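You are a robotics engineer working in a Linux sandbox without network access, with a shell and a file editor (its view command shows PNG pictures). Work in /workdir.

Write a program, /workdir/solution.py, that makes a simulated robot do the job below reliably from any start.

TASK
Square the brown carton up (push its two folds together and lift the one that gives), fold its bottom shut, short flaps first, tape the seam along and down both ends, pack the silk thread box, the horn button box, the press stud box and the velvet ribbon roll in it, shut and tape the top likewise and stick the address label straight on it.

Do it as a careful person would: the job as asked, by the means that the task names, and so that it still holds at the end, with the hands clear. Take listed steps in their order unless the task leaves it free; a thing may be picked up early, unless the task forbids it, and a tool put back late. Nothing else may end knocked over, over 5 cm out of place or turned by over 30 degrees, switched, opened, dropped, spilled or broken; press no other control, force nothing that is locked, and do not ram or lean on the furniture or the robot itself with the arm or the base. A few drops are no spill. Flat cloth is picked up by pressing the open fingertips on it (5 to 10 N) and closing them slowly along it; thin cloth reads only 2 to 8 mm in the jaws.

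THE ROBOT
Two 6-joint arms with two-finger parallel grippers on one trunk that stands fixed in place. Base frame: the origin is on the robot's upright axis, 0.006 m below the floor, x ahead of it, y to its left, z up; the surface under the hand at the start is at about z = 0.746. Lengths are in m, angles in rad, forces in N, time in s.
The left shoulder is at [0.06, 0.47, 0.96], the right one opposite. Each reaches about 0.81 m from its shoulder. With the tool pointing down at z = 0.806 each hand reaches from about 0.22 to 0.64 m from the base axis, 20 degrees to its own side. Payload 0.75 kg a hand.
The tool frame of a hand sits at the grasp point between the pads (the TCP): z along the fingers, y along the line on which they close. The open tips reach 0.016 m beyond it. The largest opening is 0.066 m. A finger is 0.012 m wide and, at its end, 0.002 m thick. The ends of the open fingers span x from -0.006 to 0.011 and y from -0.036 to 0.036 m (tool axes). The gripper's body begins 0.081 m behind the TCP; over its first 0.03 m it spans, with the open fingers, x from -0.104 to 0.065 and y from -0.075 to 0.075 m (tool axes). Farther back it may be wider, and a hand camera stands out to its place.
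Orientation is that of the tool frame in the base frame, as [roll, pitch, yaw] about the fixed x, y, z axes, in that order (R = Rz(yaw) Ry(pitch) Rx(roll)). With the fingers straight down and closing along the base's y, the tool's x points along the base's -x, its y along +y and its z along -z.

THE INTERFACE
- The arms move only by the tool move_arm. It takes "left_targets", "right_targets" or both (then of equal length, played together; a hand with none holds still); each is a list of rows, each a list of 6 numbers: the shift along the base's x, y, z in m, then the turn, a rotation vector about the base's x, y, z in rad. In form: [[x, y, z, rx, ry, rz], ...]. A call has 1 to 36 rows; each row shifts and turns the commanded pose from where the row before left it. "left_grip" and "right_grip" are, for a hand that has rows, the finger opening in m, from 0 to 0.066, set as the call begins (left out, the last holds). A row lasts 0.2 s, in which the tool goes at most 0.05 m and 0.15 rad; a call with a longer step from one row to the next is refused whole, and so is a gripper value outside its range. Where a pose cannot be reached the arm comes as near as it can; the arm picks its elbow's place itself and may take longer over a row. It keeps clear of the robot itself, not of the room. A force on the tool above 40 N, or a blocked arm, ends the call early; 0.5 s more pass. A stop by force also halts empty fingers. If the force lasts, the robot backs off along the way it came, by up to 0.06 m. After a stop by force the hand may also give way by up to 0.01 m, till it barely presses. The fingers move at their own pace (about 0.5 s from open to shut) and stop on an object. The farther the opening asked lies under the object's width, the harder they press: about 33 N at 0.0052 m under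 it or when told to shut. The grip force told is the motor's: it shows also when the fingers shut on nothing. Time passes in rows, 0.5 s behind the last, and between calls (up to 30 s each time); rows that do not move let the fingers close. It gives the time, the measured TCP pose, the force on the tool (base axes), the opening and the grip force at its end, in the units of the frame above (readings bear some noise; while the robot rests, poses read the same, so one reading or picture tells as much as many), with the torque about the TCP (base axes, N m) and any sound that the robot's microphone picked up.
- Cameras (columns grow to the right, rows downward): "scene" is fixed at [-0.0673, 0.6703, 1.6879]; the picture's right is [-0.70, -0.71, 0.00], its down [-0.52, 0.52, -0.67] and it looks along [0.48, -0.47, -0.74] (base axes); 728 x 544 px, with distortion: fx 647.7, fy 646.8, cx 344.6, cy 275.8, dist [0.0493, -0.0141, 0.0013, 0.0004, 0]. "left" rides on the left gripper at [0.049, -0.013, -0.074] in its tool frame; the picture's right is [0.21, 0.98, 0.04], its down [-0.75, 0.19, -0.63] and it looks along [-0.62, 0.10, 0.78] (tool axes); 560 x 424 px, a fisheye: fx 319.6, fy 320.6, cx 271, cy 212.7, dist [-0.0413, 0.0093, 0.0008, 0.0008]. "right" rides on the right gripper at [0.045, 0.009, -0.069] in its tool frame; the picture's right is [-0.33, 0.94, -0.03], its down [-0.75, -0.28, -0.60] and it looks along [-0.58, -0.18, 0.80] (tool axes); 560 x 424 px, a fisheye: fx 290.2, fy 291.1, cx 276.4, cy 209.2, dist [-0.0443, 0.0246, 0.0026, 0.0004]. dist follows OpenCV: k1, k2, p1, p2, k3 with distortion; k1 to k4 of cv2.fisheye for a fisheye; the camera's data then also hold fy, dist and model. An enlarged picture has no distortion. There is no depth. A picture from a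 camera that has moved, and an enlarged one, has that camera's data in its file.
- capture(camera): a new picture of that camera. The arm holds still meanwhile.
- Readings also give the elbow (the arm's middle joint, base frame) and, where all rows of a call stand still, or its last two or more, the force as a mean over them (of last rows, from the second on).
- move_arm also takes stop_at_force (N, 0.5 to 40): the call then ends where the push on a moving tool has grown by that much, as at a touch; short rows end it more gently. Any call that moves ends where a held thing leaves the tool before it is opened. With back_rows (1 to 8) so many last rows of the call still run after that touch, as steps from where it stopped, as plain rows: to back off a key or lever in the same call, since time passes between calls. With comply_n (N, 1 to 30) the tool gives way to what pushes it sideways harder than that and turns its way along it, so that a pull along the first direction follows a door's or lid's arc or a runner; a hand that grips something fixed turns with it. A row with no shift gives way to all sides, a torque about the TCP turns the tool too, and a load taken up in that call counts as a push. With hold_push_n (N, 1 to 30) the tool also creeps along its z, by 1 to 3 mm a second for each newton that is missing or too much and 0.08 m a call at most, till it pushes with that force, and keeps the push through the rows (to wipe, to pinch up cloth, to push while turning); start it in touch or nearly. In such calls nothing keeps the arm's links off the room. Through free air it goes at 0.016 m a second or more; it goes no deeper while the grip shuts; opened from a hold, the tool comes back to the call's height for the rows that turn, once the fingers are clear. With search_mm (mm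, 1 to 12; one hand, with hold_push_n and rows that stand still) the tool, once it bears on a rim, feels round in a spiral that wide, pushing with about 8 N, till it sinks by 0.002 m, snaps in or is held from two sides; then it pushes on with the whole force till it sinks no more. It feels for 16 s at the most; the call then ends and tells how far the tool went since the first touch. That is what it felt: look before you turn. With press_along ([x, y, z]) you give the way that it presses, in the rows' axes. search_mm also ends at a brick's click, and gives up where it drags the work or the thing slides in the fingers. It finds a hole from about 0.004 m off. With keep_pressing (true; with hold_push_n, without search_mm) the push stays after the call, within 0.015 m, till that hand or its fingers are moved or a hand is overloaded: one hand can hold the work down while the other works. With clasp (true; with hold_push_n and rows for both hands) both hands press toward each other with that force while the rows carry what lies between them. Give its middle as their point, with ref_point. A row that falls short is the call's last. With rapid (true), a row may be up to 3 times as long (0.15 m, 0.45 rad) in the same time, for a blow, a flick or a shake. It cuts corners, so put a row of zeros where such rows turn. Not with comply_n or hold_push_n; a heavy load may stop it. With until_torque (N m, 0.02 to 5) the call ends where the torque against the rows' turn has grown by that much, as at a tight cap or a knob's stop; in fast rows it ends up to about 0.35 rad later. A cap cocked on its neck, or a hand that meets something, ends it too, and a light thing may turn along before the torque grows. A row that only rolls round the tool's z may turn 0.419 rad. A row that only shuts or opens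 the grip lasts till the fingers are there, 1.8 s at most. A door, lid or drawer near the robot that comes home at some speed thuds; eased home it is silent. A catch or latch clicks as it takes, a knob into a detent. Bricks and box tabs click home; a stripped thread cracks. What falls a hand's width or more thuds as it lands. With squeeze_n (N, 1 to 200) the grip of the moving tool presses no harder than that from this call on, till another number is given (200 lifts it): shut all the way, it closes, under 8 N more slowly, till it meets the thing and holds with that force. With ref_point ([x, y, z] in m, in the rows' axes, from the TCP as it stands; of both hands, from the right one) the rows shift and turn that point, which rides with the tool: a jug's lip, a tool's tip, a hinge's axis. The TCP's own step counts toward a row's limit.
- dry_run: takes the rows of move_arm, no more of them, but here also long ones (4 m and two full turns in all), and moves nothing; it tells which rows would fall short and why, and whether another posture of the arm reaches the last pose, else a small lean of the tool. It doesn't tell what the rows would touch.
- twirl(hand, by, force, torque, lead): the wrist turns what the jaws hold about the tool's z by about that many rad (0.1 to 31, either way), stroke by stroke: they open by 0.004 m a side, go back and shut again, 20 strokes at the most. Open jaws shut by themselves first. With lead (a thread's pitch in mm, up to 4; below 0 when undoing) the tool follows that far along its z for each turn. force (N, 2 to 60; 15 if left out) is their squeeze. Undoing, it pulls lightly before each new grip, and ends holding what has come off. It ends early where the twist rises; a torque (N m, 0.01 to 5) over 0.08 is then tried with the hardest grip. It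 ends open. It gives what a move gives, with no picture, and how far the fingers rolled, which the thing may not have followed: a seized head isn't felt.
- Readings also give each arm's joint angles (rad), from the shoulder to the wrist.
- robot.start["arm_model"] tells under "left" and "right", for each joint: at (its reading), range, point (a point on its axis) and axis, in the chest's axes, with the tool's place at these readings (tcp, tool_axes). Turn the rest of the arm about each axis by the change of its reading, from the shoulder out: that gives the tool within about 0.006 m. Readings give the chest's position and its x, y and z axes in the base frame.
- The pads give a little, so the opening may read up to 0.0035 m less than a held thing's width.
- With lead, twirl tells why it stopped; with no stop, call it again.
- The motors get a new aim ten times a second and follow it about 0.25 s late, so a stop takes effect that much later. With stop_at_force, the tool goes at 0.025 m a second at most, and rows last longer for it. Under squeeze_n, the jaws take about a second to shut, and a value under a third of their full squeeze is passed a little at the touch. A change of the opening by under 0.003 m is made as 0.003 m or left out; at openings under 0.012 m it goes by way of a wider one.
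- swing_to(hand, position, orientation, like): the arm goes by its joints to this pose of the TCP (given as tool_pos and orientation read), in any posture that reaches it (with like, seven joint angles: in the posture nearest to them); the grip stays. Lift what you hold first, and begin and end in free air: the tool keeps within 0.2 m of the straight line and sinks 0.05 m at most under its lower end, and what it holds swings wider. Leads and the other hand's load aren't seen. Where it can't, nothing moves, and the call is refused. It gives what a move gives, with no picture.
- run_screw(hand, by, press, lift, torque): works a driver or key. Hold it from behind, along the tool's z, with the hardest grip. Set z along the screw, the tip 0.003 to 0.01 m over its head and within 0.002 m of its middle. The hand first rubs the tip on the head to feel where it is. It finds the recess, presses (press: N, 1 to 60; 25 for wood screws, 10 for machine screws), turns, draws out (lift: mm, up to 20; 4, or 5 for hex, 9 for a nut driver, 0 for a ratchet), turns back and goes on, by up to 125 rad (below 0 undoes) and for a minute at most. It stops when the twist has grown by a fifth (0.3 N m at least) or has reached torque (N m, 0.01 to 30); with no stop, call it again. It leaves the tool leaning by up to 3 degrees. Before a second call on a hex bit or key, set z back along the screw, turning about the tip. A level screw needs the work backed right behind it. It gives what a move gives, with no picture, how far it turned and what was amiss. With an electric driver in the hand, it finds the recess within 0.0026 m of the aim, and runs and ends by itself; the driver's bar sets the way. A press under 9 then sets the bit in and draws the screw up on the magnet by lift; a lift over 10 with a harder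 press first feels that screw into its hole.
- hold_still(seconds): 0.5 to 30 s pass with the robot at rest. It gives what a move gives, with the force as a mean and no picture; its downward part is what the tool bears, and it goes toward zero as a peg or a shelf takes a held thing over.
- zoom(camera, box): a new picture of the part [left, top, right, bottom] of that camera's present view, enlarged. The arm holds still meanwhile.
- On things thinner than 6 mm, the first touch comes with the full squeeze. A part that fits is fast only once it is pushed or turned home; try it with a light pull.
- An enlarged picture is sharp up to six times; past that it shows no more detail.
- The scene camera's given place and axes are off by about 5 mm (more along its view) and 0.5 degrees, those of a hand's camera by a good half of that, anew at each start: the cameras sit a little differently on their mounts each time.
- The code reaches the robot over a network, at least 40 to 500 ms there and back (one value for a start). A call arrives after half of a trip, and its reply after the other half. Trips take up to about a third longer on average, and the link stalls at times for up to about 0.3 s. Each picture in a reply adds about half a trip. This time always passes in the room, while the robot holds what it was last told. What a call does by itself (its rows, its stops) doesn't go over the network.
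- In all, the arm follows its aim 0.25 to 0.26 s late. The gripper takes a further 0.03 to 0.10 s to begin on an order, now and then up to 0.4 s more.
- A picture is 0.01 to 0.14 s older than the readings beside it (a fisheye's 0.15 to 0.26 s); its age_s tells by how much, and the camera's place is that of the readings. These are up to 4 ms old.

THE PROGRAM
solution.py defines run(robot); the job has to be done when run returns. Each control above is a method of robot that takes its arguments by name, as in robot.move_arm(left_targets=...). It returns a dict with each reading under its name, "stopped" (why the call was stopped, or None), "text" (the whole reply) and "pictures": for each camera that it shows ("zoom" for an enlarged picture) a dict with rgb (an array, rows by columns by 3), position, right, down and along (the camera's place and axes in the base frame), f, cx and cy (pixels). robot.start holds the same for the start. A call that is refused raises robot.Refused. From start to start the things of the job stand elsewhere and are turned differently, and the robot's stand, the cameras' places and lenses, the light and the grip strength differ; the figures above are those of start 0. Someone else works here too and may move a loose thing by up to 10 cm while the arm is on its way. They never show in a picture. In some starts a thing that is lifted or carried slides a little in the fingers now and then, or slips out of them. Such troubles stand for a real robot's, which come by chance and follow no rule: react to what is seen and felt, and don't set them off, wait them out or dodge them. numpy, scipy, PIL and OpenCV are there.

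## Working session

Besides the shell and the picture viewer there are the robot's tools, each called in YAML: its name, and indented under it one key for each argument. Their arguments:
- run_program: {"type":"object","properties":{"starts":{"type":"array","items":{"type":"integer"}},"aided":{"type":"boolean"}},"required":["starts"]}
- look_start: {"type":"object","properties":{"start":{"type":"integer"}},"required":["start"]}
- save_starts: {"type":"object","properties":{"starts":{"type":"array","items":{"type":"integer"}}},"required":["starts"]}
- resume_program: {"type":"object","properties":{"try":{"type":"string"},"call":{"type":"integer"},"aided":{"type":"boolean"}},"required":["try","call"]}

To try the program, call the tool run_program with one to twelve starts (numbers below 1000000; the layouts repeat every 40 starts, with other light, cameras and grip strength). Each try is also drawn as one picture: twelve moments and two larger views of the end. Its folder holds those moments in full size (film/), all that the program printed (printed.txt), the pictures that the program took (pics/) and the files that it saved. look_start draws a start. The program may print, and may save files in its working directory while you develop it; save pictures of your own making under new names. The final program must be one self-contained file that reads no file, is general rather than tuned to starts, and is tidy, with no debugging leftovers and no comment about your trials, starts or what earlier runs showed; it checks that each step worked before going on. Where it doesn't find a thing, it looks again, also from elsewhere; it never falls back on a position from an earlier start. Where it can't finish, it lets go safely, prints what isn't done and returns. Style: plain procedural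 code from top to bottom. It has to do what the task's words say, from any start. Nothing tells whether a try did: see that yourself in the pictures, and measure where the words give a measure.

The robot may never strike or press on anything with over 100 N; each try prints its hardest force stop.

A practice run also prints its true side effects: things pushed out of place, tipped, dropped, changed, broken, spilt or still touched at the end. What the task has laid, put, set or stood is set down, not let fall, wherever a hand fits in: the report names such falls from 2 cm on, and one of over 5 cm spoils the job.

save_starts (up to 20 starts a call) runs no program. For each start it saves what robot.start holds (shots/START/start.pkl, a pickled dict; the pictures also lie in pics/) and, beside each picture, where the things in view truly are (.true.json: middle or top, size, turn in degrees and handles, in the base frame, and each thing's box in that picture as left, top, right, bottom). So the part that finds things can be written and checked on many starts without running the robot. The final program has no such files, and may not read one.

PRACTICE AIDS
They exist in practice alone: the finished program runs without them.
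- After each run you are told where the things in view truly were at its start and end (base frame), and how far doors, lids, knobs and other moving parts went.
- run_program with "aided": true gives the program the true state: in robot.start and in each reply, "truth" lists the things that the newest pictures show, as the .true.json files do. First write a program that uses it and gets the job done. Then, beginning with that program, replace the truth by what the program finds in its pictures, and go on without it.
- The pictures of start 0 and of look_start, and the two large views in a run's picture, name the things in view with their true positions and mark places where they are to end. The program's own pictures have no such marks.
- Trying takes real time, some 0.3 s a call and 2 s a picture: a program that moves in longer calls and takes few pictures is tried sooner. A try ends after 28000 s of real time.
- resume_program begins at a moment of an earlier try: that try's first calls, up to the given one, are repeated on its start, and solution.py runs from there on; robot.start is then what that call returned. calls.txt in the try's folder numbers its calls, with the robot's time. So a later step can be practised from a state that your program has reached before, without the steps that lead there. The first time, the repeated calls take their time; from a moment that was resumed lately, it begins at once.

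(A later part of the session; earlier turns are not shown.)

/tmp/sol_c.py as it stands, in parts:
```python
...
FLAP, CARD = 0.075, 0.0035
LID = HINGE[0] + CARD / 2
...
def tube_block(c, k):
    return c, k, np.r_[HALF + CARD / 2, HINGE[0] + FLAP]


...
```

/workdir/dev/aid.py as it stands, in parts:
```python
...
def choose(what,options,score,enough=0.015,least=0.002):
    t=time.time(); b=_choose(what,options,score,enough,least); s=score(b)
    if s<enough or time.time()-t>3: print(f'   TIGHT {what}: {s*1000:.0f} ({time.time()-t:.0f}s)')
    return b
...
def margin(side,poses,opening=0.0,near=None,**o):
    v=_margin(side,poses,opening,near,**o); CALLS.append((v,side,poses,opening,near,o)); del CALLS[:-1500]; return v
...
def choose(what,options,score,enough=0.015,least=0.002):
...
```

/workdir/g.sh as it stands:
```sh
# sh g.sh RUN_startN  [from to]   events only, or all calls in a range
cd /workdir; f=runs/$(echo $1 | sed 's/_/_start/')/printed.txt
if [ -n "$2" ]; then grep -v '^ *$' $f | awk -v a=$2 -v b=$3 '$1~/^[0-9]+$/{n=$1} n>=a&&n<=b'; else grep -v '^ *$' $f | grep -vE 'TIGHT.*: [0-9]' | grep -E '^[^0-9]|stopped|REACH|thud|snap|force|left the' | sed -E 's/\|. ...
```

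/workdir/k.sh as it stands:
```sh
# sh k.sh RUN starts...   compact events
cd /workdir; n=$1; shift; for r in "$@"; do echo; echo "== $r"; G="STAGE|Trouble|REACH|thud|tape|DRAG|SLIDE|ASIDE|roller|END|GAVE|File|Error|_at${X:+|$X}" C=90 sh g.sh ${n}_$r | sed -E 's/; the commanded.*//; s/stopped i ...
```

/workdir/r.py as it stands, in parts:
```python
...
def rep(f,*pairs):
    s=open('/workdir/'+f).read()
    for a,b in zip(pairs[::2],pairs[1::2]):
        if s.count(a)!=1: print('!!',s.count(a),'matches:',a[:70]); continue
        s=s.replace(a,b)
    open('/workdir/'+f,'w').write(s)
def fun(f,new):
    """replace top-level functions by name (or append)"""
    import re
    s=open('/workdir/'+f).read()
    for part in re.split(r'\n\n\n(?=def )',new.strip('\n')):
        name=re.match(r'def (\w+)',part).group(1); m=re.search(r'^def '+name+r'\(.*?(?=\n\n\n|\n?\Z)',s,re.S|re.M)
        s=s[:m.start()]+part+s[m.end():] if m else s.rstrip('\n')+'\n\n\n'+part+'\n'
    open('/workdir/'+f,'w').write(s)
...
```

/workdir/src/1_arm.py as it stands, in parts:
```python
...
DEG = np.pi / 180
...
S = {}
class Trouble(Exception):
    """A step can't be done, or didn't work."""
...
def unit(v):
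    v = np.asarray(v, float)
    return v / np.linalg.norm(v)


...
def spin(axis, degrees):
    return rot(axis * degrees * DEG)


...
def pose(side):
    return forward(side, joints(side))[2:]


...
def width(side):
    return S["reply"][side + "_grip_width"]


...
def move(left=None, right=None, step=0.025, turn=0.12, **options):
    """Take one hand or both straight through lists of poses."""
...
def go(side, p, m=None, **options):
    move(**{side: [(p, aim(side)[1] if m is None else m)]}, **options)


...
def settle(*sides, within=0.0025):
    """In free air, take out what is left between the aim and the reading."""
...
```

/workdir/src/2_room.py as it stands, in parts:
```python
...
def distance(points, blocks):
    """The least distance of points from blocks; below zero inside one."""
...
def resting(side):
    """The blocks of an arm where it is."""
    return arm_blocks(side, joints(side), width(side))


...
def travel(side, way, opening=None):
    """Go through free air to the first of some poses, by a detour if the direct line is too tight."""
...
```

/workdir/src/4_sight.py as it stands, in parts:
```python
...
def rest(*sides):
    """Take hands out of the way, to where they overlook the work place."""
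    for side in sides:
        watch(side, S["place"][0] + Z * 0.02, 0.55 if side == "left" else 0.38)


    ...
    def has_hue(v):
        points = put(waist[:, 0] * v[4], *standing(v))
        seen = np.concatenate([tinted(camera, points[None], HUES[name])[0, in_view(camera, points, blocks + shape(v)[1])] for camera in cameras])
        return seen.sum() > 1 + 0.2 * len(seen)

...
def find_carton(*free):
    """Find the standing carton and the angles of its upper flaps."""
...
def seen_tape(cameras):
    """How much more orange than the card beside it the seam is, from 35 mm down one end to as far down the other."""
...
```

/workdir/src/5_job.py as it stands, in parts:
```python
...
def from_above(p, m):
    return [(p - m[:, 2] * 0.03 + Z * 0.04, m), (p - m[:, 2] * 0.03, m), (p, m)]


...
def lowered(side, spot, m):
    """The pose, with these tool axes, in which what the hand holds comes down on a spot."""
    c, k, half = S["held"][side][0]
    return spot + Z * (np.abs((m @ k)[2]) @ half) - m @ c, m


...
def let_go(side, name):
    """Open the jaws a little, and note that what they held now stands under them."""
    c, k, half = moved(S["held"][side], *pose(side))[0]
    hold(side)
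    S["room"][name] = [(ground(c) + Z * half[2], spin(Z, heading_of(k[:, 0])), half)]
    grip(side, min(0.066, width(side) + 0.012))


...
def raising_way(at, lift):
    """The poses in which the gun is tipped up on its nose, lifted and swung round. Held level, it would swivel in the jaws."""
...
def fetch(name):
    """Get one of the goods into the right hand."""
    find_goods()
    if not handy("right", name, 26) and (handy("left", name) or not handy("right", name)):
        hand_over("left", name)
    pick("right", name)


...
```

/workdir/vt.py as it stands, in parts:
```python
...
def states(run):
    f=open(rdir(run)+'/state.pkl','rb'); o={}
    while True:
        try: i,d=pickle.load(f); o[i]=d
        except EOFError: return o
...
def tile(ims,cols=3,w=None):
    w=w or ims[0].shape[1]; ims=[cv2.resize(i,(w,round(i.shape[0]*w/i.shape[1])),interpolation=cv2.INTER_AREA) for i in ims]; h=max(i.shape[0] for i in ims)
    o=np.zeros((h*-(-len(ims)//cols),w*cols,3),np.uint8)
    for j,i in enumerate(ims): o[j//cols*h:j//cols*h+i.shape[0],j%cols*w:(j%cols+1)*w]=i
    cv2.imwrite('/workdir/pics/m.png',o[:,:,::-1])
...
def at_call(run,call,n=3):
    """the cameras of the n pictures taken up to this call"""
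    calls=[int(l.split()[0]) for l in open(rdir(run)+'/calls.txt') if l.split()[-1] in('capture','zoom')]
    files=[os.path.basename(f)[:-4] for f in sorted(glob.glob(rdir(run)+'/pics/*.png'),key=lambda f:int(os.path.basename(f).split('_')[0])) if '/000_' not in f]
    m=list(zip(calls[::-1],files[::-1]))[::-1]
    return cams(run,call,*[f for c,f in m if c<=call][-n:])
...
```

```bash
cd /workdir && sh k.sh 099 1 6 | cut -c1-2500; cat vt.py; cat dev/ends.py
```

```text
== 1
SURVEY 0;THINGS 87;SQUARE 122;ASIDE velve;STAND 170;BRACE 184;SEAL1 199;DRAG gun [30,-1,0] 16;roller q0.63/101 [3,2,0] [-6,1,0] slip [0,-3,0];roller q0.77/39 [0,1,0] [2,0,2] slip [0,-14,0];tape -7 -7 -5 37 37 36 65 65 65 65 64 63 62 61 62 40 39;! the tape has a gap;roller q0.67/102 [0,1,0] [1,0,-2] slip [1,-6,1];roller q0.77/41 [0,-1,0] [0,0,-1] slip [0,-17,0];tape -7 -7 -5 37 38 36 65 64 65 64 64 63 62 61 62 40 39;! the tape has a gap;roller q0.63/106 [-2,1,0] [2,1,0] slip [0,-4,0];roller q0.72/41 [1,1,0] [3,-2,4] slip [-1,-16,0];tape -7 -7 -5 37 38 36 65 65 65 64 64 63 62 61 61 40 39;! the tape has a gap;roller q0.63/101 [-2,1,0] [3,1,-1] slip [0,-12,1];! the tape gun has slid in the jaws;roller q0.72/41 [1,1,0] [3,-1,3] slip [0,-14,0];roller q0.64/104 [-2,1,0] [3,0,0] slip [1,-2,0];! row 19 (right hand): the held thing left the tool;609x R[443 -550 956] e[0 0 0] F[-1 1 0] row 19 (right hand): the held thing left;GAVE UP seal1;END 613 1370;
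== 6
SURVEY 0;THINGS 94;SQUARE 119;ASIDE velve;STAND 160;BRACE 175;SEAL1 190;! a hand fell short;roller q0.77/55 [0,0,0] [-1,0,0] slip [0,-15,0];roller q0.63/94 [1,2,0] [-3,1,-1] slip [-1,-14,0];! the tape gun has slid in the jaws;roller q0.77/55 [0,-1,0] [-2,0,-1] slip [0,-16,0];roller q0.60/95 [5,2,-1] [-8,-1,-2] slip [0,-14,-1];! the tape gun has slid in the jaws;roller q0.80/55 [0,0,0] [0,0,1] slip [0,-15,0];roller q0.62/93 [-1,1,0] [-1,1,0] slip [-1,-14,0];! the tape gun has slid in the jaws;roller q0.79/56 [0,0,0] [0,1,0] slip [0,-16,0];! the tape gun can't be taken;roller q0.64/94 [0,2,0] [-1,1,0] slip [-1,-13,0];! the tape gun has slid in the jaws;roller q0.78/55 [0,0,0] [-1,0,1] slip [0,-15,0];roller q0.65/93 [-1,1,0] [0,1,0] slip [-1,-13,0];! the tape gun has slid in the jaws;roller q0.79/55 [0,0,0] [0,1,0] slip [0,-16,0];roller q0.62/94 [6,2,0] [-8,1,-2] slip [-1,-14,0];! the tape gun has slid in the jaws;roller q0.76/55 [0,0,0] [-1,0,0] slip [0,-15,0];roller q0.63/94 [1,2,0] [-3,1,-1] slip [-1,-14,0];! the tape gun has slid in the jaws;roller q0.79/55 [0,0,0] [0,-1,1] slip [0,-15,0];! the tape gun can't be taken;roller q0.63/95 [-4,2,1] [2,2,0] slip [-1,-13,0];! the tape gun has slid in the jaws;roller q0.79/54 [1,0,0] [0,0,0] slip [0,-15,0];roller q0.63/94 [-1,2,0] [-2,1,-1] slip [-1,-12,0];! the tape gun has slid in the jaws;roller q0.78/54 [0,0,0] [-1,0,0] slip [0,-15,0];roller q0.63/92 [-3,1,0] [1,2,1] slip [-1,-14,0];! the tape gun has slid in the jaws;roller q0.78/55 [1,0,0] [-1,-1,1] slip [0,-15,0];roller q0.63/93 [1,2,0] [-4,1,0] slip [-1,-13,0];! the tape gun has slid in the jaws;roller q0.79/54 [0,-1,0] [-1,0,-2] slip [0,-15,0];! the tape gun can't be taken;roller q0.60/94 [1,2,0] [-3,1,0] slip [-1,-13,0];! the tape gun has slid in the jaws;roller q0.79/54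 [1,0,0] [0,0,1] slip [0,-15,0];roller q0.64/95 [2,2,0] [-4,2,-1] slip [-1,-13,0];! the tape gun has slid in the jaws;roller q0.76/54 [-1,1,0] [0,0,1] slip [0,-14,0];roller q0.63/94 [0,2,0] [-2,1,-1] slip [0,-12,0];! the tape gun has slid in the jaws;roller q0.80/54 [0,0,0] [0,1,1] slip [0,-14,0];roller q0.62/94 [-4,2,0] [1,2,1] slip [-1,-10,0];! the tape gun has slid in the jaws;roller q0.78/54 [1,0,0] [-1,0,0] slip [0,-14,0];! the tape gun can't be taken;GAVE UP seal1;END 819 1592;
import pickle,glob,sys,json,time,os
for _f in sorted(glob.glob('/workdir/src/*.py')): exec(compile(open(_f).read(),_f,'exec'))
np.set_printoptions(precision=2,suppress=True,linewidth=200)
def rdir(run): return glob.glob(f'/workdir/runs/{run}' + ('' if 'start' in run else '*'))[0]
def states(run):
    f=open(rdir(run)+'/state.pkl','rb'); o={}
    while True:
        try: i,d=pickle.load(f); o[i]=d
        except EOFError: return o
def loadpic(f):
    c=json.load(open(f[:-4]+'.json')); c={k:(np.array(v) if isinstance(v,list) else v) for k,v in c.items()}
    c['rgb']=cv2.imread(f)[:,:,::-1].copy(); return c
def draw(views,scale=1,col=(0,255,0),ims=None):
    out=[]
    for i,(c,e,b) in enumerate(views):
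        im=ims[i] if ims else cv2.resize((255*(c['rgb']/255.)**0.7).astype(np.uint8),None,fx=scale,fy=scale)
        s=in_view(c,e[:,0],b)
        for u in (project(c,e[s,0])+0.5)*scale-0.5: cv2.circle(im,tuple(np.rint(u*16).astype(int).tolist()),14,col,-1,cv2.LINE_AA,4)
        out.append(im)
    return out
def tile(ims,cols=3,w=None):
    w=w or ims[0].shape[1]; ims=[cv2.resize(i,(w,round(i.shape[0]*w/i.shape[1])),interpolation=cv2.INTER_AREA) for i in ims]; h=max(i.shape[0] for i in ims)
    o=np.zeros((h*-(-len(ims)//cols),w*cols,3),np.uint8)
    for j,i in enumerate(ims): o[j//cols*h:j//cols*h+i.shape[0],j%cols*w:(j%cols+1)*w]=i
    cv2.imwrite('/workdir/pics/m.png',o[:,:,::-1])
def shot(s):
    r=pickle.load(open(f'/workdir/shots/{s}/start.pkl','rb')); T={}
    for f in glob.glob(f'/workdir/shots/{s}/pics/*.true.json'):
        t=json.load(open(f)); T.update({x['name']:x for x in (t if isinstance(t,list) else t['things'])})
    S.update(reply=r,T=T,held={h:[] for h in SIDES}); note_errors(np.zeros(42))
    return [prepared(n,p) for n,p in r['pictures'].items()]
def tb():
    b=S['T']['black project board']; return np.r_[np.array(b['centre'])+Z*0.006,(b['yaw']+90)*DEG]
def tour(run):
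    st=states(run); pics=[l.split() for l in open(rdir(run)+'/printed.txt') if l.startswith('PIC')]
    files=[f for f in sorted(glob.glob(rdir(run)+'/pics/*.png')) if '000_' not in f and 'scene' not in f][-len(pics):]
    def get(j):
        d=st[int(pics[j][1])]; S.update(reply=d['reply'],T=d['T']); return prepared(pics[j][2],loadpic(files[j]))
    return get
def ortho(c,o,m,xr,yr,z,res=0.5):
    y,x=np.mgrid[yr[1]:yr[0]:-res,xr[0]:xr[1]:res]; im=sample((255*(c['rgb']/255.)**.7).astype(np.uint8),project(c,o+np.stack([x,y,x*0+z],-1)@m.T/1000))
    for gx in range(-(-xr[0]//20)*20,xr[1],20):
        u=int((gx-xr[0])/res); cv2.putText(im,str(gx),(u-10,10),0,0.35,(255,255,0),1)
        for gy in range(-(-yr[0]//20)*20,yr[1],20):
            v=int((yr[1]-gy)/res); cv2.drawMarker(im,(u,v),(0,255,255),cv2.MARKER_CROSS,4); cv2.putText(im,str(gy),(1,v+3),0,0.35,(255,255,0),1)
    return im
def cams(run,call,*files):
    st=states(run); S.update(st[call]); note_errors(S['errors'])
    return [prepared(f.split('_')[1].replace('zoom','scene'),loadpic(f'{rdir(run)}/pics/{f}.png')) for f in files]
def at_call(run,call,n=3):
    """the cameras of the n pictures taken up to this call"""
    calls=[int(l.split()[0]) for l in open(rdir(run)+'/calls.txt') if l.split()[-1] in('capture','zoom')]
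    files=[os.path.basename(f)[:-4] for f in sorted(glob.glob(rdir(run)+'/pics/*.png'),key=lambda f:int(os.path.basename(f).split('_')[0])) if '/000_' not in f]
    m=list(zip(calls[::-1],files[::-1]))[::-1]
    return cams(run,call,*[f for c,f in m if c<=call][-n:])
S['taped']=False
exec(open('/workdir/vt.py').read())
ims=[]
for a in sys.argv[1:]:
    run,n,cam,end=a.split(':'); cs={c['name'][0]:c for c in at_call(run.replace('_','_start'),int(n),3)}; c,k=S['carton']
    if end=='t': ims.append(ortho(cs[cam],c,k@spin(Z,90),(-120,120),(-90,90),LID*1000,0.6))
    else:
        s=1 if end=='l' else -1; m=k@np.column_stack([-s*X,Z,s*Y]); ims.append(ortho(cs[cam],c+Z*LID,m,(-80,80),(-95,25),108.3,0.4))
tile(ims,min(4,len(ims)),360)
```

```bash
cd /workdir && C=170 sh g.sh 099_1 276 330 | cut -c1-170
```

```text
278 L[358 -107 928] e[4 -10 46] 5d F[1 -3 25] g66.0 
279 R[510 -298 1047] e[-2 -2 -10] F[9 1 -2] g21.8 
280 R[512 -296 1057] e[0 0 0] F[0 0 -9] g21.8 
281 R[501 -281 1059] e[2 -3 -1] F[11 0 -2] g21.8 
282 R[499 -279 1060] e[3 -4 0] 2d F[11 -1 -2] g21.8 
283 R[497 -277 1060] e[3 -5 -1] 2d F[11 -1 -2] g22.1 | c[337,-217,871] y-54 FT=4 
284 R[494 -275 1061] e[3 -6 0] 3d F[11 -2 -2] g22.1 
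285 R[491 -272 1061] e[2 -6 -1] 3d F[11 -2 -2] g22.4 heard: rip 
286 R[485 -265 1081] e[2 -7 -6] 3d F[4 -4 -10] g23.1 heard: rip | c[337,-217,872] y-54 FT=4 
287 R[487 -265 1119] e[-1 -1 -8] F[9 4 0] g21.8 | c[337,-217,871] y-54 FT=4 
288 R[489 -263 1110] e[1 1 14] 3d F[7 1 15] g22.1 heard: rip | c[338,-216,871] y-54 FT=4 
289 R[448 -214 1108] e[-2 -2 12] 2d F[6 2 10] g21.8 heard: rip, rip 
290 L[357 -80 960] e[-1 2 -3] F[6 -8 -3] g66.0 
292 L[422 -96 953] e[0 3 2] F[-13 12 -1] 
293 L[423 -101 951] e[2 -2 0] F[-10 9 1] 
294 L[420 -98 949] e[-2 1 -1] F[14 -12 -1] 
295 L[420 -101 927] e[-2 -2 6] F[7 -8 10] 
296 L[420 -99 926] e[1 -9 48] 5d F[11 -10 25] 
297 R[362 -93 1107] e[2 -3 10] 2d F[-1 -7 4] g22.1 heard: rip, rip, rip, rip 
298 R[313 -26 1097] e[1 -3 6] F[0 -9 1] g22.1 heard: rip, rip 
299 R[245 61 1040] e[-4 -1 -7] F[2 -13 -6] g21.8 
300 R[248 57 1003] e[-3 -1 -9] F[0 3 -1] g21.8 
301 R[253 59 1010] e[2 0 -2] F[-1 -4 -7] g21.8 
302 R[260 44 1021] e[-4 3 -1] F[-2 15 -5] g22.1 
303 R[261 42 1022] e[-6 4 -2] F[-3 16 -4] g22.1 
304 R[262 39 1023] e[-7 4 -2] 2d F[-3 16 -4] g22.4 
305 R[264 36 1026] e[-8 5 -1] 2d F[-3 16 -5] g22.6 heard: rip 
306 R[267 33 975] e[-7 4 -3] 2d F[-3 5 0] g23.1 heard: rip 
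307 R[300 -16 1032] e[-13 9 4] 3d F[-4 16 1] g23.4 
308 R[318 -38 1049] e[-13 10 10] 4d F[-5 14 5] g23.4 | c[339,-217,871] y-54 FT=4 
309 R[331 -56 1057] e[-12 10 14] 5d F[-4 13 7] g23.7 
310 R[312 -26 1037] e[-2 0 -6] F[-1 -9 -7] g22.6 
311 R[504 -286 1157] e[0 -1 -8] F[-7 -1 -9] g22.4 heard: snap 
312 L[431 -74 958] e[-1 1 -2] F[14 -12 -1] 
 roller q0.77/39 [0,1,0] [2,0,2] slip [0,-14,0] 
316 R[354 -579 808] e[-2 -1 -1] F[0 -2 2] g21.8 
317 R[355 -579 783] e[-1 -1 -1] F[1 -2 1] g21.8 
318 R[354 -579 782] e[-3 0 -1] F[-2 2 1] g49.9 
319 R[354 -579 895] e[-2 0 1] F[1 2 -5] g49.9 
321 R[237 -311 1083] e[-3 -2 -1] F[1 0 -3] g65.8 
322 L[241 116 1200] e[0 -2 -1] F[4 -9 7] g65.8 | c[339,-217,871] y-54 
 carton q0.48/889 [0,0] 1 at [12,5] 1 sh 0 fl 90 90 90 90 
327 R[250 -304 1064] e[0 -1 1] F[-1 0 3] g65.8 
 tape -7 -7 -5 37 37 36 65 65 65 65 64 63 62 61 62 40 39 
Trouble: the tape has a gap
```

```bash
cd /workdir && cat > /tmp/a.py <<'EOF'
exec(open('/workdir/vt.py').read())
cs=at_call('099_start1',331,3); c,k=S['carton']
ims=[(255*(x['rgb']/255.)**.7).astype(np.uint8) for x in cs]
for x in cs: print(x['name'], unit(x['position']-c)@k, np.round(100*seen_tape([x])))
tile(ims,3,500)
EOF
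python3 /tmp/a.py
```

```text
left [0.07 0.71 0.7 ] [nan nan nan 37. 37. 36. 46. 46. 46. 44. 44. 43. 42. 41. 41. 40. 39.]
right [-0.73 -0.02  0.68] [nan nan nan nan nan nan 65. 65. 65. 65. 64. 63. 62. 61. 62. nan nan]
scene [-0.64 -0.43  0.63] [-7. -7. -5. nan nan nan 45. 46. 46. 45. 44. 43. 41. 40. 39. nan nan]
```

View /workdir/pics/m.png

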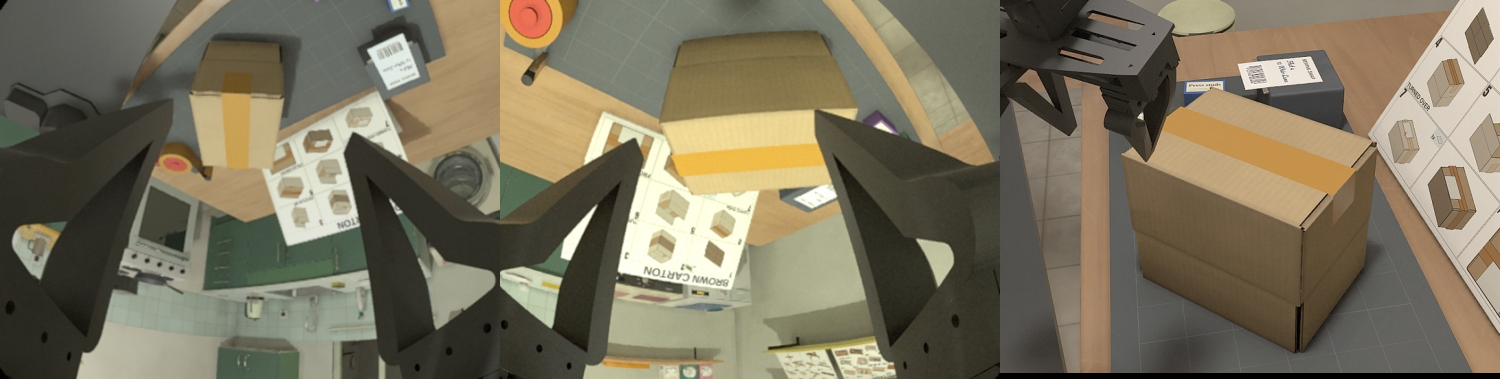

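```bash
cd /workdir && C=330 sh g.sh 099_6 248 270 | cut -c1-330; cat dev/dry.py
```

```text
250 R[384 -482 826] e[3 -4 1] F[1 -2 1] g49.8 
251 R[382 -480 823] e[0 -1 -1] F[5 -2 -3] g49.8 
252 R[382 -481 774] e[1 -2 -1] F[2 0 4] g49.8 
253 R[382 -480 773] e[1 -2 -2] F[1 0 2] g22.5 
Trouble: a hand fell short
256 R[360 -488 882] e[3 0 3] F[-1 2 -10] g21.9 
257 R[360 -488 881] e[-1 -1 -1] F[1 -1 -1] g21.9 
258 R[377 -477 880] e[-3 0 -5] F[-6 3 -3] g21.9 
 roller q0.77/55 [0,0,0] [-1,0,0] slip [0,-15,0] 
261 R[379 -479 823] e[-1 -1 -2] F[0 -2 1] g21.9 
262 R[379 -479 799] e[-1 -1 0] F[2 0 1] g21.9 
263 R[379 -479 799] e[-1 -1 -1] F[1 -2 2] g49.8 | c[344,-225,887] y-52 FT=6 
264 R[380 -479 909] e[0 -2 -1] F[0 0 -5] g49.8 
265 R[382 -480 886] e[2 -2 1] F[1 0 3] g49.8 
 gun q0.84/110 [0,1,0] 0 
269 R[379 -483 885] e[0 0 0] F[-6 4 0] g49.8 
 gun q0.81/114 [0,1,0] 0 
import sys,os,io,contextlib,json,glob
os.chdir('/tmp'); G={}; exec(compile(open(os.environ.get('SOL','/workdir/solution.py')).read(),'/workdir/solution.py','exec'),G); globals().update(G)
class Fake:
    class Refused(Exception): pass
    def __init__(s,start):
        if RESUME:
            f=open(f'/workdir/runs/{RESUME[0]}/state.pkl','rb')
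            while True:
                i,d=pickle.load(f)
                if i==int(RESUME[1]): break
            s.start=d.get('reply',d.get('r'))
        else:
            n=start; start%=20; s.start=pickle.load(open(f'/workdir/shots/{start}/start.pkl','rb')); s.start['truth']=sum([(lambda t:t if isinstance(t,list) else t['things'])(json.load(open(f))) for f in glob.glob(f'/workdir/shots/{start}/pics/*.true.json')],[])
            if n>=100:
                g=G['RNG']=np.random.default_rng(n); b=[dict(t) for t in s.start['truth'] if 'board' in t['name']][0]; yaw=g.uniform(-15,15); R=spin(Z,yaw-90-b['yaw'])
                o=np.array([g.uniform(.405,.515)+.001*yaw,-.205+.004*yaw+g.uniform(-.12,.1),g.uniform(.736,.755)]); print('LAYOUT',I(o*1000),round(yaw))
                for t in s.start['truth']:
                    if 'centre' in t: t['centre']=list(o+R@(np.array(t['centre'])-b['centre']))
                    if 'yaw' in t: t['yaw']+=yaw-90-b['yaw']
                    if 'foot_top_z' in t: t['foot_top_z']=[z+o[2]-b['centre'][2] for z in t['foot_top_z']]
        s.r=dict(s.start,stopped=None,text=''); s.cmd={}
    def put(s,h,p,m,near):
        s.cmd[h]=p,m; s.r[h+'_tool_pos']=p; s.r[h+'_orientation']=Rotation.from_matrix(m).as_euler('xyz')
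        lo,hi=G['LOW'],G['HIGH']; G['LOW'],G['HIGH']=lo-1,hi+1; b0=BASE[h]; BASE[h]=SHOULDER[h],np.eye(3); q=posture(h,p+m@TIP,m,np.sign(near[4])); BASE[h]=b0; G['LOW'],G['HIGH']=lo,hi
        if q is not None: s.r[h+'_joint angles']=np.insert(q*MIRROR[h],2,0)
    def move_arm(s,**k):
        s.r=dict(s.r)
        for h in SIDES:
            if h+'_targets' in k:
                p,m=s.cmd.get(h,(S[h]['sent'][0]-S[h]['sent'][1]@TIP,S[h]['sent'][1]))
                for r in k[h+'_targets']: p=p+r[:3]; m=rot(r[3:])@m
                s.put(h,p,m,sys._getframe(2).f_locals['arms'][h]['q']); n=len(k[h+'_targets'])
                if h+'_grip' in k:
                    w=0.003; tip=p+m@TIP
                    if 'gun' in S and np.linalg.norm(tip-gun_way(S['gun'],0)[-1][0])<0.03: w=0.0216
                    for g in GOODS:
                        if g in S.get('room',{}) and distance(tip[None],S['room'][g])<0: w=2*S['room'][g][0][2][1]
                    s.r[h+'_grip_width']=max(w,k[h+'_grip'])
        s.r['time']+=0.2*n+0.8; f=sys._getframe(5); s.r['heard']='rip' if f.f_code.co_name=='roll_wall' and f.f_locals.get('depth',0)>=24 else ''
        return s.r
    def swing_to(s,hand,position,orientation,like):
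        s.r=dict(s.r); s.put(hand,np.array(position),Rotation.from_euler('xyz',orientation).as_matrix(),np.delete(like,2)*MIRROR[hand]); return s.r
    def __getattr__(s,k): return lambda **kw:s.r
o=io.StringIO(); G['DRY']=True; G['lead']=lambda *a:np.zeros(6)
with contextlib.redirect_stdout(o): run(Fake(int(sys.argv[1]) if len(sys.argv)>1 else 7))
t=o.getvalue().strip().split('\n'); print('\n'.join(l[:200] for l in (t if os.environ.get('V') else [l for l in t[-12:] if 'File' not in l or ' in ' in l and not any(w in l for w in (' run',' main',' staged',' job',' choose'))] if any('Trouble' in l or 'Error' in l for l in t) else t[-1:]) if '^^' not in l))
```

```bash
cd /workdir && cat dev/aid.py
```

```text
import sys
def tblock(n):
    t=S['T'][n]; return [(np.array(t['centre']),rot(Z*t['yaw']*D),np.array(t['size'])/2)]
def I(v): return str(np.round(v).astype(int).tolist()).replace(' ','')
def skew(): return S['board'][0]-tboard()[0]
def dry_survey():
    o,B=S['board']=tboard(); S['gun']=gunframe(); S['label']=o+B@[.08,.3,.075],B
    S['room']={'board':[block(o,B,(-200,-600,-100),(600,600,0))],'feeder':[block(o,B,(42,240,0),(165,360,76))],'label':[block(o,B,(22,262,72),(137,338,77))],
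      'leaflet':[block(o+B@[0.2,0,-0.012],B@rot(Y*30*D),(0,-280,0),(100,340,300))],'gun':gun_blocks(*gunframe())}
    for n in GOODS: S['room'][n]=tblock(n)
    S['flat']=flat() if 'brown carton left wall' in S['T'] else (o+B@[0.005,0.18,0],B); dry_find_flat()
_slide=slide
def slide(spot,places):
    print('   SLIDE',I((places[-1][0]-places[0][0])@S['board'][1]*1000),round(heading_of(places[0][1].T@places[-1][1][:,0]))); _slide(spot,places); S['slid']=places[-1]; S.pop('slid') if 'carton' in S else 0
    if DRY and 'carton' not in S: S['flat']=places[-1]
_drag=drag_gun
def drag_gun(g): print('   DRAG gun',I((g[0]-S['gun'][0])*1000),round(heading_of(S['gun'][1].T@g[1][:,0]))); _drag(g)
def dry_find_gun(): note_lying_gun(*(S['gun'] if 'home' in S else gunframe()))
_pushing=pushing
def pushing(side,p,m,f): return (p,m) if DRY and (side in S['pinned'] or sys._getframe(1).f_code.co_name=='level') else _pushing(side,p,m,f)
_aside=move_aside
def move_aside(n,*f): print('   ASIDE',n[:5]); _aside(n,*f)
def dry_find_flat(): S['room']['walls']=[block(*S['flat'],(-126,-362,0),(126,0,12))]
RNG=None
def dry_find_carton(*free):
    if RNG and len(free)==2:
        c,k=S['carton']; note_carton(c+RNG.normal(0,0.006,3)*[1,1,0],spin(Z,RNG.normal(0,1.5))@k,S['flaps'],S['shear'])
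def dry_find_lying(): return *S['room']['walls'][0][:2],0
def off_survey(r): return 'board',I((S['board'][0]-tboard()[0])*1000),'zero',I(ZERO['left']*1000),I(ZERO['right']*1000)
def off_find_flat(r): g=S.pop('slid',0); return I((S['flat'][0]-skew()-flat()[0])*1000),*(['miss',I((S['flat'][0]-g[0])@g[1]*1000),round(heading_of(g[1].T@S['flat'][1][:,0]))] if g else [])
def off_find_gun(r): t=S['T']['red tape gun']; return I((S['gun'][0]-skew()-t['centre']+Z*.029)*1000),round(heading_of(S['gun'][1][:,0])-t['yaw'])
def off_find_label(r): return I((S['label'][0]-skew()-S['T']['address label']['centre'])*1000),
def off_find_good(r,n,side):
    a,b=S['room'][n][0],tblock(n)[0]; return n[:5],I((a[0]-skew()-b[0])*1000),round((heading_of(a[1][:,0])-S['T'][n]['yaw']+90)%180-90)*('roll' not in n),I((a[2]-b[2])*2000),'t',S['T'][n]['tilt']
def off_find_lying(r): return I((r[0]-skew()-tcarton()[0])*1000),round(r[2])
def off_find_carton(r,*a):
    c,k=S['carton']; up=c[2]-S['board'][0][2]>0.08; names=('back','left','front','right') if up else ('front','left','back','right'); F=S['fresh']; e=[]; f=[]
    for i,n in enumerate(names):
        w='brown carton'+('' if n=='front' else f' {n} wall'); fl=f"brown carton {n} {'bottom' if up else 'top'} flap"
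        if w in F: e.append((wall_frame(c,k,i,S['shear'])[0]-skew()-F[w]['centre'])[:2]*1000)
        f.append(f"{S['flaps'][i]:.0f}"+('?' if fl not in F else f"({F[fl]['now']:.0f})" if abs(F[fl]['now']-S['flaps'][i])>3 else ''))
    return I(np.mean(e,0)),round(np.abs(e).max()),'at',I((c-S['place'][0])[:2]*1000),round(heading_of(S['place'][1].T@k[:,0])),'sh',round(S['shear']),'fl',*f
def off_find_roller(r):
    t=S['T']['red tape gun']; p,m=pose('right'); G0=m@S['roller'][1]
    h=np.array(t['handles'][0]) if 'handles' in t else None
    def res(v):
        G=rot(v)@G0; r=[np.arccos(G[2,2])-t['tilt']*D,np.cross(G[:,0],[np.cos(t['yaw']*D),np.sin(t['yaw']*D),0])[2],*(v*0.02)]
        return r+(list((h-t['centre']-G@[-0.094,-0.017,0])/0.095) if h is not None else list(np.cross(G[:,1],G0[:,1])*0.2))
    s=least_squares(res,np.zeros(3)); G=rot(s.x)@G0; R=t['centre']+G@[0.141,-0.051,0]+skew()
    return I(np.degrees(rotvec(G0.T@G))),I(S['carton'][1].T@(p+m@S['roller'][0]-R)*1000),'slip',I(np.degrees(rotvec(S['roller'][1]@GUN_GRASP)))
def off_seen_tape(r,*a): return ' '.join('-' if v!=v else f'{v*100:.0f}' for v in r),
def dry_find_roller(): return np.zeros(6)
def dry_label_at(o,m,s,u): return 0 if u==CARTON else None
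def off_label_at(r,*a): return 'label',r
def dry_seen_tape(*a): return np.ones(3)
_look=look
def look(*a,**k): return [] if DRY else _look(*a,**k)
_fit=fit; _best_fit=best_fit; LAST={}
def fit(model,*a):
    r=_fit(model,*a); LAST.update(m=model,r=r); return r
def best_fit(model,*a):
    r=_best_fit(model,*a); LAST.update(m=model,r=r); return r
def overlay(name):
    ims=[]
    for c,e,b in LAST['m'](LAST['r'][0]):
        sc=480/c['rgb'].shape[1]; im=cv2.resize((255*(c['rgb']/255.)**0.7).astype(np.uint8),(480,round(c['rgb'].shape[0]*sc)),interpolation=cv2.INTER_AREA)
        for u in (project(c,e[in_view(c,e[:,0],b),0])+0.5)*sc-0.5: cv2.circle(im,tuple(np.rint(u*16).astype(int).tolist()),10,(0,255,0),-1,cv2.LINE_AA,4)
        ims.append(cv2.resize(im,(480,362)))
    cv2.imwrite(f"v{S['robot'].n:03d}_{name}.jpg",np.hstack(ims)[:,:,::-1])
def hook(name):
    f=globals()[name]
    def g(*a):
        if DRY: return globals().get('dry_'+name,lambda *a:None)(*a)
        S['fresh']={}; t=time.process_time(); LAST.clear()
        try: r=f(*a)
        finally:
            if LAST: overlay(name[5:])
        try: o=globals()['off_'+name](r,*a)
        except Exception as e: o=(str(r)[:30] if name!='find_board' else '',)
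        say(name[5:],*((f"q{LAST['r'][2].mean():.2f}/{len(LAST['r'][2])}",) if LAST else ()),*o,*([f'{time.process_time()-t:.0f}s'] if time.process_time()-t>8 else [])); return r
    globals()[name]=g
for _n in [n for n in globals() if n in('survey','label_at') or n.startswith(('find_','seen_')) and n!='find_goods']: hook(_n)
STAGES='survey things square stand brace seal1 aside turn open silk horn press velvet seal2 tidy peel label end'.split()
class Done(Exception): pass
def staged(first='survey',last='end'):
    def stage(n):
        if STAGES.index(n)<STAGES.index(first): return False
        S.update(staged=S['robot'].n,stagename=n); S['robot'].dump(); print('STAGE',n,'at',S['robot'].n)
        if STAGES.index(n)>STAGES.index(last): raise Done
        return True
    try:
        for n,(_,*step) in zip(STAGES,STEPS):
            if stage(n):
                if DRY: step[0](*step[1:])
                elif not attempt(*step): print('GAVE UP',n); return
        stage('end')
    except Done: pass
_choose=choose
def choose(what,options,score,enough=0.015,least=0.002):
    t=time.time(); b=_choose(what,options,score,enough,least); s=score(b)
    if s<enough or time.time()-t>3: print(f'   TIGHT {what}: {s*1000:.0f} ({time.time()-t:.0f}s)')
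    return b
_margin=margin; CALLS=[]
def margin(side,poses,opening=0.0,near=None,**o):
    v=_margin(side,poses,opening,near,**o); CALLS.append((v,side,poses,opening,near,o)); del CALLS[:-1500]; return v
def explain(side,poses,opening,near,o):
    global LOW,HIGH
    out=[]; bad=0
    for j,at in enumerate(poses):
        lo,hi=LOW,HIGH; LOW,HIGH=lo-9,hi+9; q=posture(side,*at); LOW,HIGH=lo,hi; qq=postures(side,poses)[1]; q=qq[j] if qq else q
        if q is None: d=np.linalg.norm(at[0]-at[1]@(Z*HAND+TIP)-SHOULDER[side]); out.append(f'far{d*1000:.0f}'); bad=max(bad,d-0.59); continue
        s=np.minimum(q-LOW,HIGH-q); c={f'q{s.argmin()}={q[s.argmin()]:.2f}':slack(side,q)}; sk=set(S['room'])
        c['robot']=clearance(side,q,opening,skip=sk,beside=o.get('beside',()))
        if near: c['near']=clearance(side,q,opening,skip=sk,near=near[j])
        for n in S['room']:
            if n not in o.get('skip',()): c[n]=clearance(side,q,opening,skip=sk-{n},touch=o.get('touch',()))
        n=min(c,key=c.get); out.append(f'{n}:{c[n]*1000:.0f}' if c[n]<0.012 else f'({q[3]:.1f},{q[4]:.1f},{q[5]:.1f})' if j in(0,len(poses)-1) else '.'); bad=max(bad,0.012-c[n])
    return bad,side[0]+' z'+str(poses[0][1][:,2].round(2))+' '+' '.join(out)
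def why(n=3):
    for side in SIDES:
        for b,t in sorted(explain(*c[1:]) for c in CALLS if c[1]==side and c[0]<0.012)[:n]: print('   WHY',t)
_choose2=choose
def choose(what,options,score,enough=0.015,least=0.002):
    if not isinstance(options,type(x for x in ())) or 'flaps' not in what and 'turn the' not in what: CALLS.clear()
    try: b=_choose2(what,options,score,enough,least)
    except Trouble:
        if os.environ.get('W'): why()
        raise
    finally: CALLS.clear()
    if os.environ.get('W') and score(b)<enough: why(1)
    return b
_move=move
def slowly(n):
    """split the next moves into single poses, for n calls"""
    global move
    left=[n]
    def f(l=None,r=None,**k):
        l=k.pop('left',l); r=k.pop('right',r)
        if k.get('step')==0.045: return _move(l,r,**k)
        for i in range(len(l or r)):
            _move(l and [l[i]],r and [r[i]],**k); left[0]-=1
            if left[0]==0: peek(S['carton'][0]+Z*0.08,0.13); raise Done
        return True
    move=f
```

```bash
cd /workdir && cat dev/h.py | head -120; cat > /tmp/a.py <<'EOF'
exec(open('/workdir/vt.py').read())
st=states('099_start6')
for i in (253,254,255):
    if i in st: print(i, st[i]['reply']['text'][:900]); print()
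EOF
python3 /tmp/a.py
```

```text
from scipy.optimize import least_squares
import pickle, os, time, traceback, warnings
warnings.simplefilter('ignore')
np.set_printoptions(precision=4,suppress=True,linewidth=200)
D=DEG
DOWN=np.diag([-1.,1,-1])
VERB=[1]
class Wrap:
    def __init__(s,r,n): s.r=r; s.n=n; s.Refused=r.Refused; s.start=r.start; s.f=open('state.pkl','wb'); s.last=None; s.mid=False
    def dump(s):
        if s.last and VERB[0]:
            r=S['reply']; k,kw=s.last; o=''
            for h in SIDES:
                if h+'_targets' in kw or kw.get('hand')==h:
                    a,b=pose(h); p,m=aim(h)
                    o+=f"{h[0].upper()}{(a*1000).round().astype(int)} e{((a-p)*1000).round().astype(int)} {np.degrees(np.linalg.norm(rotvec(b@m.T))):.0f}d F{np.round(r[h+'_contact_force']).astype(int)} g{r[h+'_grip_width']*1000:.1f} "
            if o and not s.mid: print(s.n,' '.join(o.split()),r['stopped'] or '','REACH' if 'out of reach' in r['text'] else '',*[f'{k}: {v}' for k,v in r.items() if not k.startswith(('left_','right_','chest')) and 'allow' not in k and 'stop' not in k and k not in('stopped','text','time','arm_model','truth','pictures')],tline())
        s.last=None
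        d={k:v for k,v in S.items() if k not in('robot','shots','fresh')}
        if 'scene' in d: d['scene']={k:v for k,v in d['scene'].items() if k not in('rgb','shade','slopes','free','robot')}
        d['reply']=d['reply']; d['reply']={k:v for k,v in d['reply'].items() if k not in('pictures','truth')}
        pickle.dump((s.n,d),s.f); s.f.flush()
    def __getattr__(s,k):
        def f(**kw):
            s.dump(); s.n+=1; r=getattr(s.r,k)(**kw); s.last=(k,kw); s.mid=len(kw.get('left_targets',kw.get('right_targets',[])))==36 and not r['stopped']; truth(r); return r
        return f
def truth(r):
    S.setdefault('fresh',{}).update({t['name']:t for t in r.get('truth',[])})
    S.setdefault('T',{}).update({t['name']:t for t in r.get('truth',[])})
    for t in r.get('truth',[]):
        if t['name'].endswith('wall'): S['wall']=180-t['now'] if 'back' in t['name'] else t['now']
def tline():
    o=f"| W{S.get('wall',0):.0f} "; T=S['T']
    for n in sorted(T):
        t=T[n]
        if 'now' in t:
            if abs(t['now'])>2.5 and 'wall' not in n: o+=''.join(w[0] for w in n.split()[2:4]).upper()+f"={t['now']:.0f} "
        elif n in('brown carton','red tape gun')[:S.get('tn',1)]: o+=f"{n.split()[-1][0]}{[round(1000*v) for v in t.get('centre',t.get('top'))]} y{t.get('yaw'):.0f} t{t.get('tilt')} ".replace(', ',',')
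    if o==S.get('tline'): return ''
    S['tline']=o
    return o
def say(*a):
    S['robot'].dump(); print('  ',*a,tline())
def load_state():
    f=open(f'/workdir/runs/{RESUME[0]}/state.pkl','rb'); o=None
    try:
        while True:
            i,d=pickle.load(f)
            if i==int(RESUME[1]) and (o is None or d.get('staged')==i and o.get('stagename')!=d.get('stagename')): o=d
    except EOFError: return o
def run(robot):
    n=0; S.update(reply=robot.start,room={},load=dict.fromkeys(SIDES),held={s:[] for s in SIDES},packed=[],pinned={},taped=False)
    for s in SIDES: S[s]={}; reset_aim(s)
    if RESUME:
        n=int(RESUME[1]); f=open(f'/workdir/runs/{RESUME[0]}/state.pkl','rb')
        d=load_state()
        if 'r' in d:
            for s in SIDES: p,m=d.pop(s); reset_aim(s,(p+m@TIP,m))
            d.pop('r')
        S.update(d); S['reply']=robot.start
        if 'errors' in S: note_errors(S['errors']); S['scene']['free']=np.zeros((544,728)); S['place']=S.get('place') or 'gun' in S and work_place(); 'gun' in S and S.setdefault('home',(S['gun'][0]+S['gun'][1][:,1]*S.get('aside',0),S['gun'][1]))
    else: S['cam']={k:v for k,v in robot.start['pictures']['scene'].items() if k!='rgb'}
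    S['robot']=Wrap(robot,n); truth(robot.start)
    try: main(S['robot'])
    except Exception: S['robot'].dump(); print("\n".join(l for l in traceback.format_exc().split("\n") if l.startswith("  File") or not l.startswith(" "))[-500:])
    finally: S['robot'].dump(); print('END',S['robot'].n,round(S['reply']['time'])); print(' '*3000)
def peek(p,half=0.2):
    c=S['scene']; uv=project(c,p); h=half*c['f']/np.dot(np.array(p)-c['position'],c['along'])
    w=h*4/3; u=np.clip(uv[0],w,728-w); v=np.clip(uv[1],h,544-h)
    return S['robot'].zoom(camera='scene',box=[int(max(0,u-w)),int(max(0,v-h)),int(min(728,u+w)),int(min(544,v+h))])
def cap(c='scene'): return S['robot'].capture(camera=c)
def variant(starts):
    b=np.array(S['T']['black project board']['centre'][:2])
    P={0:(.469,-.283),1:(.419,-.157),2:(.42,-.164),3:(.522,-.234),4:(.483,-.283),5:(.483,-.093),6:(.469,-.148),7:(.45,-.178),8:(.485,-.198),9:(.441,-.153),10:(.464,-.194),11:(.482,-.305),12:(.403,-.207),13:(.39,-.405),14:(.479,-.331),15:(.482,-.172),16:(.479,-.136),17:(.504,-.105),18:(.456,-.226),19:(.458,-.123)}
    return int(np.argmin([np.linalg.norm(b-P[s]) for s in starts]))
def wall(): return S['wall']
def ang(n): return S['T'][f'brown carton {n} flap']['now']
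def tboard():
    b=S['T']['black project board']; return np.array(b['centre'])+Z*0.006,rot(Z*(b['yaw']+90)*D)
def tcarton():
    """middle of the walls; axes: x front->back wall, y right->left wall, z toward the bottom flaps"""
    c={k:np.array(S['T'][('brown carton '+k).strip()]['centre']) for k in('','back wall','left wall','right wall')}
    y=unit(c['left wall']-c['right wall']); x=c['back wall']-c['']; x=unit(x-y*(x@y))
    return sum(c.values())/4,np.column_stack([x,y,np.cross(x,y)])
def flat():
    t=S['T']['brown carton left wall']; i=S['T']['brown carton inside']; C=rot(Z*(i['yaw']+90)*D)
    o=np.array(t['centre'])+C@[0,0.075,0]; o[2]=S['T']['black project board']['foot_top_z'][1]
    return o,C
def sync():
    for s in SIDES: take_up(s)
def cstate():
    c,K=tcarton(); say('carton',(c*1000).round(),'x',K[:,0].round(2),'z',K[:,2].round(2))
def qs(side,p,m): print(side,posture(side,p,m))
def gunframe():
    o,B=tboard(); return o+B@[0.007,-0.321,0],B@rot(Z*10*D)
def lean(tilt, heading=90):
    """The direction that is tilt degrees from straight down, toward a heading."""
    t, h = tilt * DEG, heading * DEG
    return np.array([np.sin(t) * np.cos(h), np.sin(t) * np.sin(h), -np.cos(t)])


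def lab():
    t=S['T']['address label']; say('label',t['centre'],t['yaw'],t['tilt'],t['foot_top_z'])
253 time: 547.8
left_tool_pos: [0.3546, -0.1031, 0.9523]
left_orientation: [-3.11, 0.962, 1.786]
left_contact_force: [4.4, -6.0, 26.9]
left_mean force: [4.45, -5.95, 26.43]
left_wrist_torque: [-0.2, -0.09, 0.03]
left_grip_width: 0.066
left_grasp_force: 0.0
left_joint angles: [0.997, 0.572, 0.0, 1.386, 0.916, 0.412, -1.089]
left_elbow: [0.1749, 0.2911, 1.18]
right_tool_pos: [0.377, -0.4754, 0.7875]
right_orientation: [-3.082, -0.649, 0.075]
right_contact_force: [1.0, 0.2, 2.4]
right_mean force: [1.27, -0.59, 3.27]
right_wrist_torque: [-0.08, -0.08, -0.11]
right_grip_width: 0.0225
right_grasp_force: 22.0
right_joint angles: [-0.131, 0.236, 0.0, 2.667, 2.693, 0.429, 0.246]
right_elbow: [0.187, -0.4871, 1.238]
right joints allow a turn about the tool's z of: [2.793, -3.316]
chest position: [-0.0002, 0.0, 0.9599]
chest axes: [[1.0, 0.0, 0.0003], [0.0, 1.0, -0.0001], [-0.0003, 0.0001, 1.0]]

254 time: 549.0
left_tool_pos: [0.3545, -0.1031, 0.9524]
left_orientation: [-3.11, 0.963, 1.786]
left_contact_force: [4.9, -6.6, 26.1]
left_wrist_torque: [-0.23, -0.1, 0.09]
left_grip_width: 0.066
left_grasp_force: 0.0
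left_joint angles: [0.997, 0.572, 0.0, 1.386, 0.916, 0.412, -1.089]
left_elbow: [0.1749, 0.2911, 1.18]
right_tool_pos: [0.3787, -0.4761, 0.8102]
right_orientation: [-3.068, -0.516, 0.118]
right_contact_force: [-0.5, -0.3, -5.0]
right_wrist_torque: [0.02, -0.02, 0.01]
right_grip_width: 0.0222
right_grasp_force: 22.7
right_joint angles: [-0.143, 0.106, 0.0, 2.573, 1.691, 0.202, 1.215]
right_elbow: [0.1501, -0.483, 1.252]
right hand out of reach, approached as far as the arm can: row 3 (row 3: the arm can't take that pose from this posture; short by 0.007 m and 0.035 rad)
right joints allow a turn about the tool's z of: [1.745, -4.363]
chest position: [-0.0002, -0.0001, 0.9599]
c

255 time: 550.5
left_tool_pos: [0.3545, -0.1031, 0.9524]
left_orientation: [-3.11, 0.963, 1.786]
left_contact_force: [3.8, -6.4, 27.1]
left_mean force: [4.53, -6.17, 26.56]
left_wrist_torque: [-0.23, -0.11, 0.03]
left_grip_width: 0.066
left_grasp_force: 0.1
left_joint angles: [0.997, 0.572, 0.0, 1.386, 0.918, 0.412, -1.089]
left_elbow: [0.1749, 0.2911, 1.18]
right_tool_pos: [0.3787, -0.4763, 0.8104]
right_orientation: [-3.074, -0.516, 0.127]
right_contact_force: [1.0, 0.0, -4.9]
right_mean force: [-0.4, -0.93, -5.41]
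right_wrist_torque: [0.07, 0.07, -0.03]
right_grip_width: 0.0222
right_grasp_force: 21.6
right_joint angles: [-0.143, 0.106, 0.0, 2.573, 1.681, 0.201, 1.218]
right_elbow: [0.1501, -0.483, 1.252]
chest position: [-0.0002, -0.0001, 0.9599]
chest axes: [[1.0, 0.0, 0.0003], [0.0, 1.0, -0.0001], [-0.0003, 0.0001, 1.0]]
```

```bash
cd /workdir && cp -r src bak/src_099 && cat e.sh c.sh d.sh b.sh && sh e.sh <<'EOF'
rep(J,'''        go(side, *from_above(*at)[1])
        settle(side)
''','''        travel(side, from_above(*at))
        go(side, *from_above(*at)[1])
        settle(side)
''')
rep(V,'''            if found.mean() > 0.57 and len(found) > 30 and has_hue(v):
''','''            if found.mean() > 0.57 and len(found) > 30 and (has_hue(v) or any(np.linalg.norm((c - v[:3])[:2]) < 0.015 for c in last)):
''')
rep(J,'''        if not np.isnan(found).any():
            break
''','''        if np.all(found >= 0.1):
            break
''')
rep(J,'''    move(right=choose("raise the tape gun", (raising_way(way[-1], lift) for lift in (0.05, 0.1, 0.15, 0.2)),
                      lambda raising: margin("right", raising[6:], 0.022, beside=resting("left"))), step=0.012)
''','''    raising = choose("raise the tape gun", (raising_way(way[-1], lift) for lift in (0.05, 0.1, 0.15, 0.2)),
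                     lambda poses: margin("right", poses[6:], 0.022, beside=resting("left")))
    move(right=raising[:6], step=0.006, turn=0.035)
    move(right=raising[6:], step=0.012)
''','> 9 * DEG','> 22 * DEG')
fun(J,'''
def packing_way(name, across, along):
    """The right hand's poses down into a quarter of the carton, leaning toward the middle."""
    c, k = S["carton"]

    def way(y, m):
        p, m = lowered("right", c + k @ [across * 0.035, along * y, 2 * CARD - LID], m)
        return [(p - k[:, 1] * along * back + Z * up, m) for back, up in ((0.015, 0.19), (0.015, 0.09), (0.005, 0.05), (0, 0.015), (0, 0))]

    ways = (way(y, k @ spin(Y, -across * bank) @ spin(X, along * pitch) @ spin(Z, turn) @ S["held"]["right"][0][1].T)
            for y, pitch, bank, turn in product((0.044, 0.04), (10, 5, 15, 0, 20, -8, -16), (15, 12, 18, 21), (90, -90)))
    return choose(f"pack the {name}", ways, lambda poses: margin("right", poses, width("right") + 0.008, touch=("board",)), 0.01, -0.004)


def pack(name, *quarter):
    """Set one of the goods down on the carton's floor. One that has slipped into the carton stays there."""
    rest("right")
    find_carton("right")
    if distance(S["room"][name][0][0][None], [tube_block(*S["carton"])]) > -0.015:
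        fetch(name)
        travel("right", packing_way(name, *quarter))
        find_carton()
        way = packing_way(name, *quarter)
        travel("right", way)
        move(right=way[1:3], step=0.02)
        settle("right")
        move(right=way[3:], step=0.008)
        if pose("right")[0][2] > way[-1][0][2] + 0.012:
            move(right=way[3::-1], step=0.015)
            raise Trouble(f"the {name} doesn't get down to the carton's floor")
        let_go("right", name)
        move(right=way[3::-1], step=0.015)
    del S["room"][name]
    S["packed"].append(name)
''') if 0 else 0
EOF
grep -n "def fun" -A12 dev/*.py e.sh | head -40
```

```text
cd /workdir; python3 -c "
import sys; sys.path.insert(0,'/workdir')
from r import *
exec(sys.stdin.read())"
# coverage: sh c.sh starts...   (only failures and very tight places)
cd /workdir; cp solution.py /tmp/sol_c.py; echo $* | tr ' ' '\n' | xargs -P 2 -I{} sh -c 'echo "{}: $(SOL=/tmp/sol_c.py V=1 OMP_NUM_THREADS=1 nice python3 dev/dry.py {} | grep -E "TIGHT.*: -([3-9]|[0-9][0-9])|Trouble|Error|STAGE|LAYOUT|DRAG" | awk "/STAGE/{st=\$2;next}{printf \"[%s] %s; \",st,\$0}" | sed -E "s/ +/ /g; s/\[square\] ASIDE |TIGHT |Trouble: |there is no room to |\[\] LAYOUT //g; s/ \([0-9]+s\)//g")"' | sort -n
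cd /workdir; for s in $*; do echo "$s: $(V=1 python3 dev/dry.py $s | grep -E 'TIGHT|DRAG|Trouble|Error|STAGE|END|MISSING' | awk '/STAGE/{st=$2;next}{printf "[%s] %s; ",st,$0}' | sed -E 's/ +/ /g; s/TIGHT //g; s/ \(0s\)//g')"; done
cd /workdir; (echo "RESUME='$1 $2'.split(); DRY=False"; cat src/*.py dev/h.py dev/aid.py dev/t.py) > solution.py; python3 dev/dry.py $ST
```

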